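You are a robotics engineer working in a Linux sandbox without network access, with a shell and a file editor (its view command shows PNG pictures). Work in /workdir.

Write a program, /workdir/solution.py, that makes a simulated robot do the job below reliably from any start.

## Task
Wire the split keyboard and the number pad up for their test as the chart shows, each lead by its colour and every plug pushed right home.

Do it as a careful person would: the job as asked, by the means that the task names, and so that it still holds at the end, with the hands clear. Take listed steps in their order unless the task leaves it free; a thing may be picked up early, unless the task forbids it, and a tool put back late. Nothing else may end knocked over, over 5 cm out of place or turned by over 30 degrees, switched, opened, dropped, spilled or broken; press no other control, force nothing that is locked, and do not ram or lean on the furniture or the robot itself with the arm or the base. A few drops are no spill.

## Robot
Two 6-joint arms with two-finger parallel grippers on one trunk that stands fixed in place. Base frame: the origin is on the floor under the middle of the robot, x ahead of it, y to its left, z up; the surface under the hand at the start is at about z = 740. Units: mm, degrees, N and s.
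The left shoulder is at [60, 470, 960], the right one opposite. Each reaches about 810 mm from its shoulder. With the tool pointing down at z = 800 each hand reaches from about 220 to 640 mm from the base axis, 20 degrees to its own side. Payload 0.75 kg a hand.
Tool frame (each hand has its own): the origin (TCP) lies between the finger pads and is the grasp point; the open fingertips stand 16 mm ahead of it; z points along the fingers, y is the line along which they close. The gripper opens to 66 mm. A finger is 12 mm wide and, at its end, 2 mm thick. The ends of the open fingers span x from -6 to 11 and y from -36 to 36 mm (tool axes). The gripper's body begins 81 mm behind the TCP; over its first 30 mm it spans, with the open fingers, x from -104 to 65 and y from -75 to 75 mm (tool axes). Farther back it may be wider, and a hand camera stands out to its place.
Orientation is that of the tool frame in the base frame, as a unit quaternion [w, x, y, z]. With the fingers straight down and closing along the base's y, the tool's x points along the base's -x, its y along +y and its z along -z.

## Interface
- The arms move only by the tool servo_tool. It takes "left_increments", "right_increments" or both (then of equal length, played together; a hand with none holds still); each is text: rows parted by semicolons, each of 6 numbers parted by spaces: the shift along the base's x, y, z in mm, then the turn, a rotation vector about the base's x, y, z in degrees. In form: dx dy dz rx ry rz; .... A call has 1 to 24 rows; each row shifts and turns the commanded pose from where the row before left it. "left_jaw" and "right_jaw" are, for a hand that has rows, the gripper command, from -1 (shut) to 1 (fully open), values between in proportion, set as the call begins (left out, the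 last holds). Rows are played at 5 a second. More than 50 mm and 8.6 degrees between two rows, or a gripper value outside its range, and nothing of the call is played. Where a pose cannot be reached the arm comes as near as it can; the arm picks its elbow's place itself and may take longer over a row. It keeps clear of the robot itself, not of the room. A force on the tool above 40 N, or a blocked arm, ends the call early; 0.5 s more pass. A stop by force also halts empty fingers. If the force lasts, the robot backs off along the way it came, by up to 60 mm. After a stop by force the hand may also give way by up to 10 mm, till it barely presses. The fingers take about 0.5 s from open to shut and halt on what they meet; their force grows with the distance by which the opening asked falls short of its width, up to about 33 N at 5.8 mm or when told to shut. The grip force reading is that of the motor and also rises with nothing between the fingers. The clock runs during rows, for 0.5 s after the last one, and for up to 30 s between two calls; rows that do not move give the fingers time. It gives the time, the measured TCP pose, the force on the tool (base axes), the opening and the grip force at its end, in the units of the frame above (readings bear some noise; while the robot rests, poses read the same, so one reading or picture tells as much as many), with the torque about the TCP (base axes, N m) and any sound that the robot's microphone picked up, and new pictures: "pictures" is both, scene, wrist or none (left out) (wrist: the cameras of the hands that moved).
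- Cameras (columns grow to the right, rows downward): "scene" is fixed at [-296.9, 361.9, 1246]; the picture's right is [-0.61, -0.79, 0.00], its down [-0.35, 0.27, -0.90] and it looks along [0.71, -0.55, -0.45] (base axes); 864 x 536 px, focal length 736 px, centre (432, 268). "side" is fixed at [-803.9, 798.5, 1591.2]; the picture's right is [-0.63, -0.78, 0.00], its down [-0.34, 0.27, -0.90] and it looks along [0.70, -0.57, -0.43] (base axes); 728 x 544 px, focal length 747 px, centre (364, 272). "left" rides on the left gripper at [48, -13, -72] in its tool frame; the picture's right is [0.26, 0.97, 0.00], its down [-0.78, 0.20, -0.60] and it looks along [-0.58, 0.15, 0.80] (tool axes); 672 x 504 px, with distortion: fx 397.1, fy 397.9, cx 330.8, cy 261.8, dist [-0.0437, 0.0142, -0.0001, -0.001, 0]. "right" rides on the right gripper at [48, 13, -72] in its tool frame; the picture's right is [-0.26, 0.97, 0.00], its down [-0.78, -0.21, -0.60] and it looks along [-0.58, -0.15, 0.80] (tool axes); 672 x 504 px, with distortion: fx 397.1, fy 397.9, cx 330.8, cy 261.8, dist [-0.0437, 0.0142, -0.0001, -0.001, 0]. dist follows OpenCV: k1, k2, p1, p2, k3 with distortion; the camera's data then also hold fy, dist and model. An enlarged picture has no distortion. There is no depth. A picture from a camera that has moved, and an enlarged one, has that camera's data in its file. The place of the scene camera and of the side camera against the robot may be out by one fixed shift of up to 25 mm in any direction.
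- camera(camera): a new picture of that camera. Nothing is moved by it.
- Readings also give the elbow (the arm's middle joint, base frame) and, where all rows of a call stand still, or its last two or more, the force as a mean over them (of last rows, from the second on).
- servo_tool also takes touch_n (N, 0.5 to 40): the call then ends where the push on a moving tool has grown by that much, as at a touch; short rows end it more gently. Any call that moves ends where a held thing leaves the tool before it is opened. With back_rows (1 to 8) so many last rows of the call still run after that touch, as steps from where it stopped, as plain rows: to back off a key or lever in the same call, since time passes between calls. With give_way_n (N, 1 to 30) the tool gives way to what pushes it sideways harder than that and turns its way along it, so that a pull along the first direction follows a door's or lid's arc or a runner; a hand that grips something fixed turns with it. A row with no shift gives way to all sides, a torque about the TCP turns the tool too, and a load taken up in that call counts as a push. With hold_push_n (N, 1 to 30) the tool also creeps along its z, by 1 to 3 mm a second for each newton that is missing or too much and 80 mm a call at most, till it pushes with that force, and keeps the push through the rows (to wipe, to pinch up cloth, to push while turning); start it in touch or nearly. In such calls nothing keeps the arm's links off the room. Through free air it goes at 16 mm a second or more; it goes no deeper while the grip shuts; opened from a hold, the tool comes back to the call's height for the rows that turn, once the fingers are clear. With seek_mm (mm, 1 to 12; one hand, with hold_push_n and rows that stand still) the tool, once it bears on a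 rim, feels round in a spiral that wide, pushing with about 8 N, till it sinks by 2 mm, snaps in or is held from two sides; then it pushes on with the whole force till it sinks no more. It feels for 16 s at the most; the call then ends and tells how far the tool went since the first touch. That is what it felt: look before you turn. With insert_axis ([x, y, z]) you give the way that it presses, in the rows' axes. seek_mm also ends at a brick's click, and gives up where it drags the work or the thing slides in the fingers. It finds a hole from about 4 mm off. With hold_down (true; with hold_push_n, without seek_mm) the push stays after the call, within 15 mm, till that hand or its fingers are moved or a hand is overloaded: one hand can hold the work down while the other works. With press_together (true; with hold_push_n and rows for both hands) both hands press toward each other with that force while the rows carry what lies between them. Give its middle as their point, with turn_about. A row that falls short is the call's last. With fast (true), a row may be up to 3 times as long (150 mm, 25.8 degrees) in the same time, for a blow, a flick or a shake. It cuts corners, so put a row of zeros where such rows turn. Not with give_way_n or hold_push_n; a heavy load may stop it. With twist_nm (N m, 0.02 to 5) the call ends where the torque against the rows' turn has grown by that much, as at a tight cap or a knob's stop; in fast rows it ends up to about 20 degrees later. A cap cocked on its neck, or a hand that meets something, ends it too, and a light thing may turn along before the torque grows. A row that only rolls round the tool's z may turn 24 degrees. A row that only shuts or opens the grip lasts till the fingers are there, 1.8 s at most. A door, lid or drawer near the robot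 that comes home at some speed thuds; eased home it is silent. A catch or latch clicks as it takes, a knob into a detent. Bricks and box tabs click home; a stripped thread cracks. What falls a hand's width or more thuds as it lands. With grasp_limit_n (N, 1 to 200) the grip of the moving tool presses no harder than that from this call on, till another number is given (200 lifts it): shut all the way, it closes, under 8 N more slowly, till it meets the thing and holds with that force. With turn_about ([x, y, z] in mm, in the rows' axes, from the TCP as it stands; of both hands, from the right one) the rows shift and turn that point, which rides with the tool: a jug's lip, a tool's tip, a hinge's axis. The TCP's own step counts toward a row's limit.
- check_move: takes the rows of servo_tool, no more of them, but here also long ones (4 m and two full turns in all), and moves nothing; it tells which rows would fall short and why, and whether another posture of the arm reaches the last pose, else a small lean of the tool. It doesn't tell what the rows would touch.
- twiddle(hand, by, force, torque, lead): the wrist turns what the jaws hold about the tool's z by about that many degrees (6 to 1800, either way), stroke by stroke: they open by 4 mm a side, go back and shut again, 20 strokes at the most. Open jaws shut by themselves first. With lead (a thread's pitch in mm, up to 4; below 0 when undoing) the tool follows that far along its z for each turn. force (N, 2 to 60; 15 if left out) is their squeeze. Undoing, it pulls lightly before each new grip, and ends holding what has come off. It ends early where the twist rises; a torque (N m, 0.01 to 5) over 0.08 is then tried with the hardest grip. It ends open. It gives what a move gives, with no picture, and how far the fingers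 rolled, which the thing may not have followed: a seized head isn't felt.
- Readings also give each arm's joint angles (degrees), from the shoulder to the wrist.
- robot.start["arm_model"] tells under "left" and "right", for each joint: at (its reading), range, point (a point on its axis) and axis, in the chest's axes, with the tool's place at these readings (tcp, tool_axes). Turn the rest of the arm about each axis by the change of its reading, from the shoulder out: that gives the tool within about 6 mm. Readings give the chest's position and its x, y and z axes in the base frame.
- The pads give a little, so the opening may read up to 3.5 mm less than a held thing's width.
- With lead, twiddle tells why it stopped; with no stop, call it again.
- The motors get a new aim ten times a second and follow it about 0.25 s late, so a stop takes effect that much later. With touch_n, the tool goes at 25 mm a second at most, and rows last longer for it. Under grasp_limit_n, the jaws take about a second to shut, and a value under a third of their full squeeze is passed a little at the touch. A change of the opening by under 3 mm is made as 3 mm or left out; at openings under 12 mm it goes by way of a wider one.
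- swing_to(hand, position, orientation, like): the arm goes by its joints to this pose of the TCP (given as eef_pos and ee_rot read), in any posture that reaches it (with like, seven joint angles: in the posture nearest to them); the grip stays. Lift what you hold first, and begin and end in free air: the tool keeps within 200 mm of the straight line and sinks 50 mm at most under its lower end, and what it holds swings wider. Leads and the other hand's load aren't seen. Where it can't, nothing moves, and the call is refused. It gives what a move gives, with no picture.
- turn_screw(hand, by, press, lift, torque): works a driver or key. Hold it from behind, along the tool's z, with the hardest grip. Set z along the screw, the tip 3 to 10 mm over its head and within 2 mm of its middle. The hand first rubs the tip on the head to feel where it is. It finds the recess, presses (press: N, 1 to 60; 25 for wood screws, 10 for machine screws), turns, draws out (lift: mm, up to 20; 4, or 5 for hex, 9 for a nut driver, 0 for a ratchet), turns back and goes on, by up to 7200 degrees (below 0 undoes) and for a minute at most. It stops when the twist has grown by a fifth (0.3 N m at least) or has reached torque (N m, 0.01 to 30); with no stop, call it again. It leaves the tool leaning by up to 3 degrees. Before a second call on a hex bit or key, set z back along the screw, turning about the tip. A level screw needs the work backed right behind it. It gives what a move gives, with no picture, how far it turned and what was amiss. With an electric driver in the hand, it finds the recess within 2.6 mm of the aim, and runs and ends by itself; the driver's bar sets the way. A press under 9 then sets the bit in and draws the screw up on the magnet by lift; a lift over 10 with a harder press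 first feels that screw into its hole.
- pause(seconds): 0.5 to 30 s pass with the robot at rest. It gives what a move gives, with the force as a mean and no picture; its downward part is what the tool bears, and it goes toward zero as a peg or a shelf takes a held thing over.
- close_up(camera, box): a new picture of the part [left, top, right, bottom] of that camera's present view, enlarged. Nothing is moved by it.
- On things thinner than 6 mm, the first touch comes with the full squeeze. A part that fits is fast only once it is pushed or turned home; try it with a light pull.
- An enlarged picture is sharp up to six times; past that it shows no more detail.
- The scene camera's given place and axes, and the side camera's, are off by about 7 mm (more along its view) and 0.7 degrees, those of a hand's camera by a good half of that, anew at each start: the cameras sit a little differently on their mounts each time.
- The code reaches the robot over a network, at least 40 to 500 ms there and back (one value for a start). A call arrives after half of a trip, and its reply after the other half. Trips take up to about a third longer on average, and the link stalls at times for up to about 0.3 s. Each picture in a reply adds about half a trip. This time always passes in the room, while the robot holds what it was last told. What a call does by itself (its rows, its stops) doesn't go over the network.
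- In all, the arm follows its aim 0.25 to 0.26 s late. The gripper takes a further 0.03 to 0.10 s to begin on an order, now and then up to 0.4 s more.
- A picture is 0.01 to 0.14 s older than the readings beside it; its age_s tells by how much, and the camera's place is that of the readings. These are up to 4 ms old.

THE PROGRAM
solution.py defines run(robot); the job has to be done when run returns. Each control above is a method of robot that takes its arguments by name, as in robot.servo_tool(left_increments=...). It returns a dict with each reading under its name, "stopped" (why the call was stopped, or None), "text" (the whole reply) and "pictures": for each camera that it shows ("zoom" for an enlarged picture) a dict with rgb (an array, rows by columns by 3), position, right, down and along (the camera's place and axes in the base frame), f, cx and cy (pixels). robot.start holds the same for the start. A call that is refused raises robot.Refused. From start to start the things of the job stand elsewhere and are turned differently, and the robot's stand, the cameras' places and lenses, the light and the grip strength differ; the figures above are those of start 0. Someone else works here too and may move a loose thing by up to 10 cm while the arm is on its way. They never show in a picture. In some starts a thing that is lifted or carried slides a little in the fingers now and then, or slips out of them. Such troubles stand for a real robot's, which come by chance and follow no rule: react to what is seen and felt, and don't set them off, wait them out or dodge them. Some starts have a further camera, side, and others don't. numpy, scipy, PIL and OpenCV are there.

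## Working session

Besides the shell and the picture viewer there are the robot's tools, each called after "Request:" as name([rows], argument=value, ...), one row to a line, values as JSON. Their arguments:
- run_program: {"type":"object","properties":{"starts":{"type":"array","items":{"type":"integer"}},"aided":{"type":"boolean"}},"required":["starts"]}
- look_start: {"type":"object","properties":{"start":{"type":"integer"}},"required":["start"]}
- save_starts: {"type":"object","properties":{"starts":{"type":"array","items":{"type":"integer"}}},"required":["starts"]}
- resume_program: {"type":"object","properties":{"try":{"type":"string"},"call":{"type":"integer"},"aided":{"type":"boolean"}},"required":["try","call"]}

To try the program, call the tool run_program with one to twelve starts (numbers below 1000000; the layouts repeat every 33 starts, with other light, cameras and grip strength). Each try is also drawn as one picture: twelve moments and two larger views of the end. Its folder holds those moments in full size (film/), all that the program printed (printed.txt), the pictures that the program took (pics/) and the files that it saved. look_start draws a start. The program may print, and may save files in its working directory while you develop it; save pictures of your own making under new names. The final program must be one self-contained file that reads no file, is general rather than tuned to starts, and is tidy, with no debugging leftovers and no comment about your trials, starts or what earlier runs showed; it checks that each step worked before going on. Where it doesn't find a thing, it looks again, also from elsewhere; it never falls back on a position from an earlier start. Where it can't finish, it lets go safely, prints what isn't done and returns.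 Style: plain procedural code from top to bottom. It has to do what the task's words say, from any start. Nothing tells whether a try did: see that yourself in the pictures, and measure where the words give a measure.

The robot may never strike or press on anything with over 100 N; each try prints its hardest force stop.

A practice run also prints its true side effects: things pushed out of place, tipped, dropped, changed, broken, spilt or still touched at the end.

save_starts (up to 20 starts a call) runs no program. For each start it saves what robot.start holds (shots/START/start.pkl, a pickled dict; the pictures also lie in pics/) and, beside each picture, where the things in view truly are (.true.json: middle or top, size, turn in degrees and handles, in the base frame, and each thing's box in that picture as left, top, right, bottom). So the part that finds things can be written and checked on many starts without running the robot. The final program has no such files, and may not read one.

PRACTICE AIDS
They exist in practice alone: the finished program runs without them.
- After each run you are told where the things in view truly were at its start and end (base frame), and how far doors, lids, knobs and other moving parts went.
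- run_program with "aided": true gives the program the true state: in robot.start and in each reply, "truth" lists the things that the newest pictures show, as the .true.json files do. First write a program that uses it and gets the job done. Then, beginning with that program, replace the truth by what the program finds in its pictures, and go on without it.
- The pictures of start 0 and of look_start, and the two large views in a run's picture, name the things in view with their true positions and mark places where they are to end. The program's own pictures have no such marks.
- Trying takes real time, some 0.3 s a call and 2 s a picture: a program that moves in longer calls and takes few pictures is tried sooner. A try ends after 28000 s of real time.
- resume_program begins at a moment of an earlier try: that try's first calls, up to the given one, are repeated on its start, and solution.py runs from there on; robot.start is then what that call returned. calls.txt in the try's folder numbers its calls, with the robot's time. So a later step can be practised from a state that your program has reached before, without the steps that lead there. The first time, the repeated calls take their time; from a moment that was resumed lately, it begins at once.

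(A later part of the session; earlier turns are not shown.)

View /workdir/tmp/m.png

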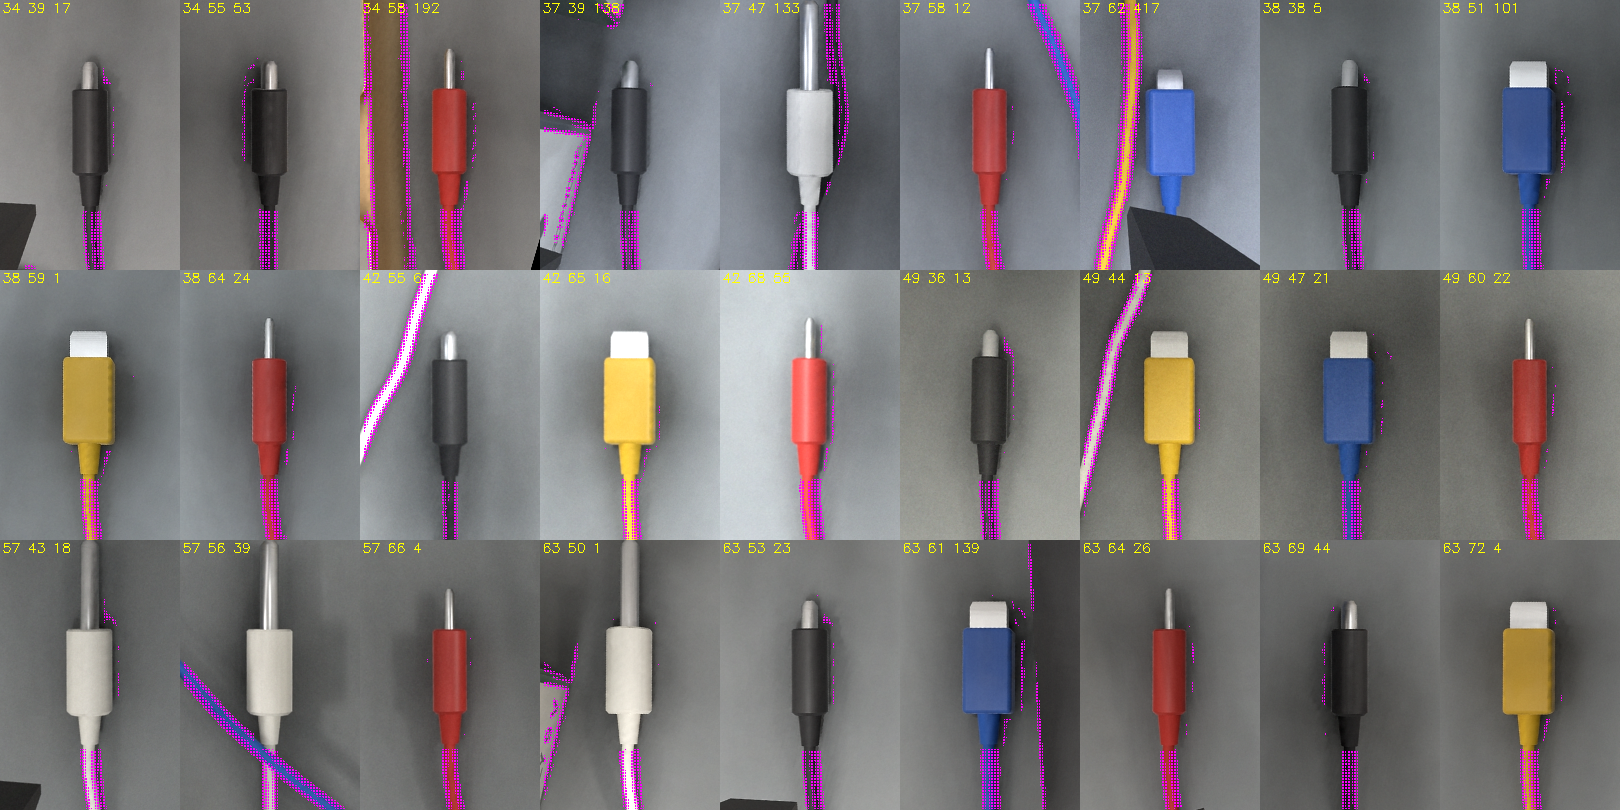

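```bash
cd /workdir; ls; ls dev; wc -l dev/*.py; cat dev/job.py
```

```text
dev
montage.py
pics
runs
shots
solution.py
start0
tmp
__pycache__
a1.py
a2.py
a3.py
a4.py
b1.py
b2.py
b3.py
b4.py
b5.py
b6.py
experiment.py
faces.py
fingers.py
hooks.py
job.py
kin.py
lib.py
m0.py
m1.py
motion.py
plugs.py
show.py
t1.py
t10.py
t11.py
t12.py
t13.py
t14.py
t2.py
t3.py
t4.py
t5.py
t6.py
t7.py
t8.py
t9.py
view.py
    12 dev/a1.py
     8 dev/a2.py
    44 dev/a3.py
    12 dev/a4.py
    16 dev/b1.py
     9 dev/b2.py
    34 dev/b3.py
    29 dev/b4.py
     9 dev/b5.py
    21 dev/b6.py
    30 dev/experiment.py
   274 dev/faces.py
    38 dev/fingers.py
    51 dev/hooks.py
   527 dev/job.py
    35 dev/kin.py
    57 dev/lib.py
    38 dev/m0.py
    23 dev/m1.py
   167 dev/motion.py
   176 dev/plugs.py
    12 dev/show.py
    23 dev/t1.py
    15 dev/t10.py
    51 dev/t11.py
    11 dev/t12.py
    14 dev/t13.py
    22 dev/t14.py
    23 dev/t2.py
    20 dev/t3.py
    22 dev/t4.py
    23 dev/t5.py
    20 dev/t6.py
    29 dev/t7.py
    34 dev/t8.py
    23 dev/t9.py
    39 dev/view.py
  1991 total
from motion import *  # DEV

# ---------------------------------------------------------------- the devices

ROW = {'right half': (-8, 452, 0), 'left half': (0, 305, 0), 'number pad': (-8, 178, 0),
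       'tester': (0, 0, 0), 'microphone': (0, -167, 0), 'supply': (0, -270, 0)}  # roughly where the faces stand, from the tester's
BENCH = np.array([(-250, -420), (0, 580)])  # the corners of the table before the devices, likewise; a wall stands along its right end
SOCKET_HEIGHT = 780.0
PARK = {'left': (280, 330, 1000), 'right': (280, -470, 1000)}
CARRY = 825.0  # a height of the hand at which it clears the leads and the plugs that are in


def fly(arm, target, opening=None):
    """Takes the empty hand to a pose in free air, over all that lies between."""
    start = arm['pose']
    level = max(900.0, min(start[2, 3], target[2, 3]))
    near = norm(start[:2, 3] - target[:2, 3]) < 110 and abs(heading(start) - heading(target)) < 30
    over = [moved(pose, (0, max(0, arm['wall'] + 140 - pose[1, 3]), max(0, level - pose[2, 3]))) for pose in (start, target)]
    return go(arm, *[pose for pose, end in zip(over, (start, target)) if not near and norm(pose - end) > 5], target, opening=opening)


def take_arm(job, side):
    """Gives the arm of this side, with the other one out of its way."""
    other = job['arms']['right' if side == 'left' else 'left']
    if norm(other['pose'][:3, 3] - PARK[other['side']]) > 30:
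        fly(other, hand_pose(PARK[other['side']]))
    return job['arms'][side]


def calibrate(arm):
    """Finds where the camera sits on the hand, from the fingertips in the mean of some pictures of the table."""
    pictures = []
    for step in range(6):
        x, y, z = PARK[arm['side']]
        fly(arm, hand_pose((x + 20 * step, y - np.sign(y) * 50 * step, z - 20), 0, -15), OPEN)
        pictures.append(look(arm)['soft'])
        if step > 0:
            mount, quality = fit_mount({**arm['view'], 'soft': np.mean(pictures, 0), 'pose': arm['stated mount']}, arm['width'])
            say('mount', arm['side'], six(mount, arm['stated mount']), quality)  # DEV
            if quality > 0.93 - 0.06 * step:
                arm['mount'] = mount
                return


def serving(job, point):
    """The arm, and the least tilt of its hand, with which a point near the faces can be worked on."""
    for tilt in (20, 25, 30, 35):
        for side in ('left', 'right') if point[1] > -40 else ('right', 'left'):
            if all(can_reach(job['arms'][side], hand_pose(point + shift, 0, tilt)) for shift in ((-5, 0, 10), (-70, 0, 72))):
                return side, tilt
    return 'left' if point[1] > 0 else 'right', 35


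def find_row(job):
    """Finds the tester, and from it roughly where the other devices stand. Tells whether it was found."""
    arm = take_arm(job, 'right')
    for x, y in itertools.product((280, 350, 220), (-260, -330, -190)):
        fly(arm, hand_pose((x, y, 920), 0, 10), OPEN)
        face, quality = seek_face(look(arm), face_marks('tester'), frame(origin=(x + 200, y, SOCKET_HEIGHT)), (110, 70, 40))
        say('tester', six(face), quality)  # DEV
        if quality > 0.5:
            job['places'] = {device: face[:3, 3] + shift for device, shift in ROW.items()}
            arm['wall'] = face[1, 3] + BENCH[0][1]
            return True
    return False


def find_face(job, arm, device, across, tilt):
    """Looks at a device from near by, with the hand before a point of its face. Gives the last view and the face's pose, or None."""
    marks, usual = face_marks(device), (-70, 0, 72)
    for shift, spread in ((usual, (35, 35, 25)), ((-130, 0, 120), (90, 110, 40)), ((-100, 50, 100), (80, 80, 30))):
        guess = frame(origin=job['places'][device])
        for _ in range(3):
            fly(arm, hand_pose(place(guess, on_face(across, 0)) + shift, 0, tilt), OPEN)
            view = look(arm)
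            face, quality = seek_face(view, marks, guess, spread)
            say('survey', device, six(face), quality)  # DEV
            jot(view, 'face', pose=face, centres=[m['centre'] for m in marks])  # DEV
            if quality < 0.5:
                break
            job['places'][device] = face[:3, 3]
            if shift == usual and norm(face[:3, 3] - guess[:3, 3]) < 22:
                return view, face
            guess, shift, spread = frame(origin=face[:3, 3]), usual, (20, 20, 20)
    return None


def push_to_rail(job, device):
    """Slides a keyboard back against the rail of its tray, which is to take the push on its plugs."""
    side, tilt = serving(job, job['places'][device])
    arm, tilt = take_arm(job, side), max(tilt, 25)
    seen = find_face(job, arm, device, 0, tilt)
    if seen is None:
        return
    hand = hand_pose((0, 0, 0), 0, tilt)
    hand = moved(hand, seen[1][:3, 3] - place(hand, TOE))
    go(arm, moved(hand, (-25, 0, 10)), moved(hand, (-14, 0, 0)), opening=44)
    go(arm, hand, stride=6, free=False)
    for _ in range(16):
        slid = arm['pose'][0, 3] - hand[0, 3]
        stopped = go(arm, moved(hand, (slid + 9, 0, 0)), stride=5, push=(8, 0, 0), free=False)['stopped']
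        if stopped or arm['pose'][0, 3] - hand[0, 3] < slid + 3:
            break
    slid = arm['pose'][0, 3] - hand[0, 3]
    say('pushed', device, slid, arm['pose'][:3, 3] - hand[:3, 3])  # DEV
    job['places'][device] = seen[1][:3, 3] + (slid, 0, 0)
    go(arm, moved(hand, (slid - 12, 0, 0)), moved(hand, (slid - 50, 0, 70)))


def mouth_of(socket):
    return socket['face'] @ frame(origin=on_face(socket['across'], 0))


def survey(job, socket):
    """Looks at a socket with the empty hand that is to serve it, and notes its pose and the look of the face around it."""
    device, marks = socket['device'], face_marks(socket['device'])
    socket['side'], socket['tilt'] = serving(job, job['places'][device] + on_face(socket['across'], 0))
    arm = take_arm(job, socket['side'])
    seen = find_face(job, arm, device, socket['across'], socket['tilt'])
    if seen is not None:
        view, face = seen
        views = [look(arm, place(face, on_face(socket['across'], 0)), 2.3), view]
        doubt = np.r_[10, 10, 10, np.radians([2.5, 2.5, 3])]
        socket['face'] = fit_face(views, face, marks, (1.5, 1), 0.55, doubt, frame(origin=face[:3, 3]))[0]
        socket['patches'] = face_patches(views, socket['face'], marks)
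        say('socket', device, socket['label'], socket['side'], socket['tilt'], six(socket['face']), len(socket['patches']), [m[2] for m in D['misses'] if m[0] == 'mouth' and abs(m[1][1] + socket['across']) < 1])  # DEV


# ---------------------------------------------------------------- plugs on the table

HOLD = 17.0  # how far behind its shoulder a plug is held
CORD = 4.5  # the thickness of a lead


def grasp_pose(plug, tilt, turned=0, behind=HOLD):
    """The hand's pose for taking a plug or its cord off the table, with the fingertips just down on the table."""
    hand = hand_pose((0, 0, 0), heading(plug['pose']) + turned, tilt)
    pinch = place(plug['pose'], (-behind, 0, 0)) - place(hand, PINCH)
    table = place(plug['pose'], MIDDLE)[2] - BODIES[plug['kind']][1] / 2
    return moved(hand, (*pinch[:2], table - place(hand, [TOE, HEEL])[:, 2].min()))


def backed(hand, back, up):
    return moved(hand, turn([0, 0, np.radians(heading(hand))]) @ (-back, 0, up))


def can_take(arm, hand):
    return all(can_reach(arm, pose) for pose in (hand, backed(hand, 15, 32), backed(hand, 0, 70)))


def row_line(job, y):
    """How far ahead the devices' faces stand at this place along the row."""
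    places = np.array(sorted(job['places'].values(), key=lambda point: point[1]))
    return np.interp(y, places[:, 1], places[:, 0])


def is_cramped(job, pose, behind=HOLD):
    """Whether a plug lies so near the devices that the open fingers don't fit around it."""
    pinch = place(pose, (-behind, 0, 0))
    return row_line(job, pinch[1]) - pinch[0] < 20 + 45 * abs(pose[1, 0]) + 45 * max(0, -pose[0, 0])


def crowding(plug, pose, behind=HOLD):
    """How much of the place where the fingers would come down on a plug at this pose is taken by other leads (0 to 1)."""
    side = (BODIES[plug['kind']][0] if behind < BODY else CORD) / 2 + 8
    along, across = np.meshgrid(np.linspace(-8, 8, 9) - behind, np.linspace(-side, side, 15))
    spots = place(pose, np.stack([along, across, 0 * along], -1))[..., :2] - plug['map corner']
    return sample(plug['map'], spots[..., ::-1]).mean()


def see_plug(view, colour, kinds, near, radius):
    """The plug of this colour that lies within a radius of a point, or None."""
    fits = []
    for _, guess in spot_plugs(view, kinds[0], colour, np.int32(near[:2] - radius - 60), np.int32(near[:2] + radius + 60))[:3]:
        if norm(place(guess, MIDDLE)[:2] - near[:2]) < radius:
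            for kind, flip in itertools.product(sorted(set(kinds)), (np.eye(4), frame(turn([0, 0, np.pi]), 2 * MIDDLE))):
                pose, quality = fit_plug(view, kind, colour, guess @ flip, np.r_[10, 10, 10, np.radians([4, 4, 10])])
                say('   candidate', kind, six(pose), quality)  # DEV
                if quality > 0.45 and pose[2, 3] < TABLE + 24:
                    fits.append({'colour': colour, 'kind': kind, 'pose': pose, 'quality': quality})
    if fits: jot(view, 'plug', **max(fits, key=lambda fit: fit['quality']))  # DEV
    return max(fits, key=lambda fit: fit['quality'], default=None)


def look_down_on(arm, colour, kinds, near):
    """Looks from above at a place where a plug was seen from afar. Gives the plug, with a map of what lies around it, or None."""
    poses = [backed(hand_pose((*near[:2], 885), yaw, tilt), back, 0)
             for tilt, back in ((-15, 5), (0, 15), (15, 45), (30, 90)) for yaw in (0, 45, -45)]
    fly(arm, next((pose for pose in poses if can_reach(arm, pose)), poses[-3]), OPEN)
    view = look(arm)
    plug = see_plug(view, colour, kinds, near, 60)
    if plug is not None:
        middle = place(plug['pose'], MIDDLE)
        plug = see_plug(look(arm, middle, 2.5), colour, kinds, middle, 12)
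    if plug is not None:
        corner = np.int32(middle[:2] - 160)
        _, others, unseen = table_maps(view, colour, corner, corner + 320, plug['pose'][2, 3])
        plug.update({'map': np.maximum(others, 0.04 * unseen), 'map corner': corner})
    return plug


def find_plug(job, socket):
    """Searches the table for the free plug that belongs in a socket. Gives the plug, or None."""
    colour, mate = socket['colour'], next(other for other in job['sockets'] if other['colour'] == socket['colour'] and other is not socket)
    kinds = [socket['kind']] if mate['done'] else [socket['kind'], mate['kind']]
    front, y = job['places']['tester'][0], mouth_of(socket)[1, 3]
    outward = np.sign(y - mouth_of(mate)[1, 3])
    stands = sorted(itertools.product((front - 200, front - 290), (230, 70, -110, -290, -470, -600)),
                    key=lambda stand: abs(stand[1] - y - 60) + 2 * (front - stand[0]))
    doubtful = []
    for x, y in stands + [(None, None)]:
        if x is None:
            spots = [pose for _, pose in sorted(doubtful, key=lambda spot: -spot[0])[:6]]
        else:
            arm = take_arm(job, 'left' if y > 0 else 'right')
            fly(arm, hand_pose((max(x, 230), y, 1000), 0, min(0, x - 230) / 6), OPEN)
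            view = look(arm)
            spots = []
            for score, pose in spot_plugs(view, socket['kind'], colour, np.int32([150, y - 260]), np.int32([front + 30, y + 260])):
                if mate['done'] and abs(heading(pose)) < 25 and norm(pose[:2, 3] - mouth_of(mate)[:2, 3] - (20, 0)) < 50:
                    continue
                if score > 0.66 and (mate['done'] or pose[1, 0] * outward > 0):
                    spots.append(pose)
                else:
                    doubtful.append((score, pose))
            say('overview', x, y, [six(pose)[[0, 1, 5]] for pose in spots], len(doubtful))  # DEV
            jot(view, 'points', points=[pose[:3, 3] for pose in spots])  # DEV
        for pose in spots:
            middle = place(pose, MIDDLE)
            plug = look_down_on(take_arm(job, 'left' if middle[1] > 0 else 'right'), colour, kinds, middle)
            if plug and plug['kind'] == socket['kind'] and (mate['done'] or x is None or plug['pose'][1, 0] * outward > 0):
                return plug
    return None


def look_close(arm, plug, hand):
    """Looks at a plug from a pose of the hand just over it and fits it anew. Tells whether it still lies there."""
    fly(arm, hand, 45)
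    middle = place(plug['pose'], MIDDLE)
    seen = see_plug(look(arm, middle, 1.6), plug['colour'], [plug['kind']], middle, 35)
    if seen is None or seen['pose'][:3, 0] @ plug['pose'][:3, 0] < 0.9:
        return False
    plug.update(seen)
    return True


def touch_down(arm, hand, opening):
    """Sets the fingertips down on the table and takes the weight off them."""
    settle(arm, moved(hand, (0, 0, 17)), 1.5, 2, opening=opening)
    go(arm, moved(hand, (0, 0, -1)), stride=6, free=False)
    say('down', six(arm['pose'], hand))  # DEV
    go(arm, moved(arm['pose'], (0, 0, 0.4)), free=False)
    say('eased', six(arm['pose'], hand))  # DEV


def let_go(arm, width):
    """Eases the push off, opens the fingers just enough and takes them away upward."""
    hand = arm['pose']
    go(arm, hand, free=False)
    play(arm, [arm['aim']] * 2, width + 12)
    go(arm, backed(hand, 2, 20), backed(hand, 20, 75), stride=20)


def rake(job, plug):
    """Draws a plug out from before the devices, with the shut fingertips set down behind its boot."""
    boot = (-BODY - 6, 0, 0)
    side, tilt = serving(job, place(plug['pose'], boot) + (0, 0, 20))
    arm, hand = take_arm(job, side), hand_pose((0, 0, 0), 0, max(tilt, 25))
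    if not look_close(arm, plug, moved(hand, place(plug['pose'], MIDDLE) - place(hand, HEEL) + (-35, 0, 60))):
        return
    hand = moved(hand, place(plug['pose'], boot) - place(hand, HEEL) + (7, 0, -BODIES[plug['kind']][1] / 2))
    settle(arm, moved(hand, (-14, 0, 19)), 1.5, 2, opening=0)
    go(arm, moved(hand, (0, 0, 17)), stride=6, free=False)
    hand[0, 3] = min(hand[0, 3], arm['pose'][0, 3] + 1)
    go(arm, hand, stride=6, free=False)
    hand[2, 3] = arm['pose'][2, 3] + 0.5
    way = 95 - row_line(job, hand[1, 3]) + place(hand, HEEL)[0]
    go(arm, moved(hand, (-way, 0, 0)), stride=10, free=False)
    go(arm, moved(hand, (4 - way, 0, 15)), moved(hand, (-way, 0, 90)))


def draw_out(job, plug, chance):
    """Takes a plug by its cord and draws it back, out from among the other leads."""
    pose = plug['pose']
    ways = [(crowding(plug, pose, behind) + behind / 1000 + 0.03 * chance.random(), behind, side)
            for behind in (42, 50, 58, 66) for side in PARK
            if can_take(job['arms'][side], grasp_pose(plug, 10, 0, behind)) and not is_cramped(job, pose, behind)]
    if not ways:
        return rake(job, plug)
    _, behind, side = min(ways)
    arm, shifts = take_arm(job, side), []
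    for back, across in itertools.product((35, 50, 65, 80), range(-60, 61, 15)):
        shift = pose[:3, :3] @ (-back, across, 0) * (1, 1, 0)
        new = moved(pose, shift)
        if new[0, 3] > 250 and not is_cramped(job, moved(new, (10, 0, 0))) and can_reach(arm, moved(grasp_pose(plug, 10, 0, behind), shift)):
            shifts.append((sum(crowding(plug, new, at) for at in (5, HOLD, 27)) + norm(shift) / 2000 + 0.02 * chance.random(), tuple(shift)))
    if not shifts:
        return rake(job, plug)
    say('DRAW OUT', behind, side, min(shifts))  # DEV
    if look_close(arm, plug, backed(grasp_pose(plug, 10, 0, 30), 15, 50)):
        touch_down(arm, grasp_pose(plug, 10, 0, behind), CORD + 13)
        play(arm, [arm['aim']] * 4, 0)
        go(arm, moved(arm['pose'], (0, 0, 5)), moved(arm['pose'], np.add(min(shifts)[1], (0, 0, 4))), stride=10)
        let_go(arm, CORD)


def holds(arm, plug):
    return BODIES[plug['kind']][0] - 3.5 < arm['width'] < BODIES[plug['kind']][0] + 0.5


def pick_up(arm, plug, tilt, turned=0):
    """Takes a plug off the table and lifts it. Tells whether it is in the fingers."""
    width = BODIES[plug['kind']][0]
    if not look_close(arm, plug, backed(grasp_pose(plug, tilt, turned), 15, 32)):
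        return False
    hand = grasp_pose(plug, tilt, turned)
    touch_down(arm, hand, width + 13)
    play(arm, [arm['aim']] * 4, 0)
    plug['held'] = inverse(arm['pose']) @ plug['pose']
    say('gripped', arm['width'], six(plug['held'], frame(DOWN)) * [-1, 1, -1, 1, 1, 1])  # DEV
    if not holds(arm, plug):
        let_go(arm, width)
        return False
    go(arm, moved(hand, (0, 0, CARRY - hand[2, 3])), stride=20)
    return holds(arm, plug)


def put_down(arm, plug, pose):
    """Lays the held plug on the table, placed and turned as the pose is."""
    flat = frame(turn([0, 0, np.radians(heading(pose))]), (*pose[:2, 3], TABLE + BODIES[plug['kind']][1] / 2))
    hand = flat @ inverse(plug['held'])
    go(arm, *[moved(pose, (0, 0, CARRY - pose[2, 3])) for pose in (arm['pose'], hand)], moved(hand, (0, 0, 14)), stride=25)
    for height in (6, 1, -4, -9):
        if go(arm, moved(hand, (0, 0, height)), stride=6, free=False)['stopped'] or arm['pose'][2, 3] > hand[2, 3] + height + 2:
            break
    go(arm, moved(arm['pose'], (0, 0, 1.5)), free=False)
    let_go(arm, BODIES[plug['kind']][0])


def bring_in_reach(job, plug, socket):
    """Lays a plug where the hand that serves its socket can take it."""
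    pose, server = plug['pose'], job['arms'][socket['side']]
    places = [frame(turn([0, 0, np.radians(np.clip(heading(pose), -yaw, yaw))]), (x, y, pose[2, 3]))
              for x in np.arange(job['places']['tester'][0] - 90, 240, -30) for y in pose[1, 3] + np.arange(-180, 181, 30) for yaw in (90, 45)]
    places.sort(key=lambda new: norm(new[:3, 3] - pose[:3, 3]) + 500 * crowding(plug, new))
    ways = [(side, tilt, turned) for turned in (0, 180) for tilt in (20, 10, 0) for side in PARK
            if can_take(job['arms'][side], grasp_pose(plug, tilt, turned))]
    for new in places:
        there = {**plug, 'pose': new}
        away = np.sign(new[1, 3] - server['pivots'][0, 1])
        if all(can_take(server, moved(grasp_pose(there, socket['tilt']), shift)) for shift in ((0, 0, 0), (30, 30 * away, 0))):
            for side, tilt, turned in ways:
                if can_take(job['arms'][side], grasp_pose(there, tilt, turned)):
                    say('RELOCATE', side, tilt, turned, six(new))  # DEV
                    arm = take_arm(job, side)
                    if pick_up(arm, plug, tilt, turned):
                        put_down(arm, plug, new)
                    return


# ---------------------------------------------------------------- plugging in

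def see_held(arm, plug):
    """Fits the plug in the fingers anew. Gives the enlarged view, or None if the plug isn't there."""
    if not holds(arm, plug):
        return None
    view, held = look(arm, place(arm['pose'], PINCH - (8, 0, 0)), 1.9), plug['held']
    square = frame(turn([0, np.arctan2(held[2, 0], -held[0, 0]), 0]) @ DOWN, held[:3, 3] * (1, 0, 1))
    doubt = np.r_[3, 0.6, 2, np.radians([2, 5, 1.5])]
    pose, quality = fit_plug(view, plug['kind'], plug['colour'], view['hand'] @ square, doubt)
    jot(view, 'plug', kind=plug['kind'], colour=plug['colour'], pose=pose, quality=quality, hidden=True)  # DEV
    plug['held'] = inverse(view['hand']) @ pose
    say('held', six(plug['held'], frame(DOWN)) * [-1, 1, -1, 1, 1, 1], quality)  # DEV
    return view if quality > 0.4 else None


def see_both(arm, plug, socket, reaches, doubt):
    """Fits the held plug and the face before it anew. Gives how many patches of the face agree, or None if the plug is lost."""
    view = see_held(arm, plug)
    if view is None:
        return None
    parts = [place(view['hand'] @ plug['held'], part) for part in plug_parts(plug['kind'])]
    views = [hiding(each, parts, 0.3) for each in (view, look(arm))]
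    doubt = np.r_[[doubt] * 3, np.radians([0.5] * 3)]
    socket['face'], found, shown = fit_face(views, socket['face'], socket['patches'], reaches, 0.7, doubt)
    for v in views: jot(v, 'face', pose=socket['face'], centres=[m['centre'] for m, _ in found])  # DEV
    say('face', six(socket['face']), shown, len(found), ''.join(m['name'][0] for m, _ in found), max([norm(m[2]) for m in D['misses']]))  # DEV
    return len(found)


def pin_tip(plug):
    return plug['held'] @ frame(origin=(PINS[plug['kind']][0], 0, 0))


def hand_for(plug, mouth, tip):
    """The hand's pose that holds the plug in line with a socket, its tip at this point of the mouth's frame."""
    return mouth @ frame(origin=tip) @ inverse(pin_tip(plug))


def tip_in(arm, plug, mouth):
    return (inverse(mouth) @ arm['pose'] @ pin_tip(plug))[:3, 3]


def enter(arm, plug, mouth):
    """Feels the pin into the mouth with a light push, along the camera's line of sight. Tells whether it sank in."""
    sight = -place(inverse(mouth), (hand_for(plug, mouth, (0, 0, 0)) @ arm['mount'])[:3, 3])
    sight /= sight[0]
    settle(arm, hand_for(plug, mouth, -2.5 * sight), (1.5, 0.7, 0.7), 3, pin_tip(plug)[:3, 3], stride=6)
    say('ready', tip_in(arm, plug, mouth) + 2.5 * sight)  # DEV
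    go(arm, hand_for(plug, mouth, 0.7 * sight), stride=3, free=False)
    drift = np.zeros(3)
    for step in range(14):
        tip = tip_in(arm, plug, mouth)
        say('feel', step, tip[0], (tip - tip[0] * sight)[1:], arm['force'])  # DEV
        if tip[0] > 3:
            return True
        around = max(0, 0.45 * np.sqrt(step) - 0.3) * np.array([0, np.cos(2.4 * step), np.sin(2.4 * step)])
        wanted = min(tip[0] + 0.5, 1.5) * sight * (0, 1, 1) + around + (tip[0] + 0.5, 0, 0)
        if go(arm, hand_for(plug, mouth, wanted - drift), push=(4 + 0.3 * step) * mouth[:3, 0], free=False)['stopped']:
            break
        drift += 0.4 * np.clip(tip_in(arm, plug, mouth) - wanted, -2, 2) * (0, 1, 1)
    return False


def push_home(arm, plug, mouth):
    """Pushes the plug in, harder and harder, straight along its axis."""
    length, force = PINS[plug['kind']][0], 4
    for _ in range(16):
        tip = tip_in(arm, plug, mouth)
        ahead = np.clip(length - 1 - tip[0], 1, 6 if force < 12 else 1)
        stopped = go(arm, hand_for(plug, mouth, (tip[0] + ahead, 0, 0)), push=force * mouth[:3, 0], stride=4, free=False)['stopped']
        now = tip_in(arm, plug, mouth)
        say('push', force, now, arm['snaps'], arm['force'])  # DEV
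        if now[0] - tip[0] < 2.5 or now[0] > length - 2:
            force += 8
        if stopped or force > 30 or not holds(arm, plug):
            break


def insert(arm, plug, socket):
    """Brings the held plug to its socket and pushes it home. Tells whether it snapped in."""
    if see_held(arm, plug) is None:
        return False
    start, hand = arm['pose'], hand_for(plug, mouth_of(socket), (-22, 0, 0))
    go(arm, moved(start, (min(0, hand[0, 3] - 40 - start[0, 3]), 0, 0)), moved(hand, (-40, 0, CARRY - hand[2, 3])),
       moved(hand, (-10, 0, 15)), stride=25)
    go(arm, hand)
    if not see_both(arm, plug, socket, (6, 3, 1.5, 1), 5):
        return False
    for attempt in range(3):
        go(arm, hand_for(plug, mouth_of(socket), (-12, 0, 0)), stride=10)
        if not see_both(arm, plug, socket, (3, 1.5, 1), 2):
            return False
        if attempt == 0: checkpoint('enter', {**D['job'], 'plug': plug, 'socket': socket})  # DEV
        mouth, snaps = mouth_of(socket), arm['snaps']
        if enter(arm, plug, mouth):
            push_home(arm, plug, mouth)
        p2, s2 = dict(plug), dict(socket); see_both(arm, p2, s2, (3, 1.5, 1), 2); say('SEEN', plug['kind'], socket['device'], attempt, arm['snaps'] > snaps, tip_in(arm, p2, mouth_of(s2)) - (PINS[plug['kind']][0] * (arm['snaps'] > snaps), 0, 0))  # DEV
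        if arm['snaps'] > snaps:
            return True
        go(arm, hand_for(plug, mouth, tip_in(arm, plug, mouth) * (0, 1, 1) - (4, 0, 0)), stride=6, free=False)
    return False


# ---------------------------------------------------------------- the job

CHART = [('white', 'tester', 'MIC'), ('white', 'microphone', 'OUT'), ('black', 'tester', 'POWER'), ('black', 'supply', 'OUT'),
         ('red', 'left half', 'LINK'), ('yellow', 'tester', 'PAD'), ('yellow', 'number pad', 'USB'), ('red', 'right half', 'LINK'),
         ('blue', 'tester', 'KEYS'), ('blue', 'left half', 'USB')]


def plug_in(job, socket):
    """Finds the plug that belongs in a socket, frees it if need be, and pushes it home."""
    missed = False
    for _ in range(5):
        plug = find_plug(job, socket)
        if plug is None:
            return
        say('PLUG', plug['colour'], plug['kind'], six(plug['pose']), plug['quality'], socket['device'], 'row', row_line(job, plug['pose'][1, 3]), 'crowd', crowding(plug, plug['pose']))  # DEV
        if is_cramped(job, plug['pose']):
            say('RAKE')  # DEV
            rake(job, plug)
        elif missed or crowding(plug, plug['pose']) > 0.08:
            draw_out(job, plug, job['chance'])
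            missed = False
        elif not can_take(job['arms'][socket['side']], grasp_pose(plug, socket['tilt'])):
            bring_in_reach(job, plug, socket)
        elif not pick_up(arm := take_arm(job, socket['side']), plug, socket['tilt']):
            missed = True
        elif insert(arm, plug, socket):
            let_go(arm, BODIES[plug['kind']][0])
            socket['done'] = True
            return
        else:
            put_down(arm, plug, moved(mouth_of(socket), (-110, 0, 0)))
            return  # DEV


def run(robot):
    robot = Spy(robot)  # DEV
    job = restore(robot)  # DEV
    if job is None:  # DEV
        job = {'arms': {side: make_arm(robot, side) for side in PARK}, 'chance': np.random.default_rng(0),
               'sockets': [{'colour': colour, 'device': device, 'label': label, 'done': False,
                            'kind': FACES[device]['sockets'][label][0], 'across': FACES[device]['sockets'][label][1]}
                           for colour, device, label in CHART]}
        for arm in job['arms'].values():
            calibrate(arm)
        find_row(job)
        for device in FACES:
            if 'screws' in FACES[device]:
                push_to_rail(job, device)
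            for socket in sorted(job['sockets'], key=lambda socket: socket['across']):
                if socket['device'] == device:
                    survey(job, socket)
    D['job'] = job  # DEV
    for socket in job['sockets']:
        if socket.get('tried'): continue  # DEV
        checkpoint(socket['colour'] + ' ' + socket['device'], job)  # DEV
        if all('face' in other for other in job['sockets'] if other['colour'] == socket['colour']):
            plug_in(job, socket)
        socket['tried'] = True  # DEV
        if not socket['done']:
            print('Not done: the %(colour)s lead is not in the %(label)s socket of the %(device)s.' % socket)
            if sum(s.get('tried', 0) and not s['done'] for s in job['sockets']) > 1: break  # DEV
    for side, arm in job['arms'].items():
        fly(arm, hand_pose(PARK[side]), OPEN)
```

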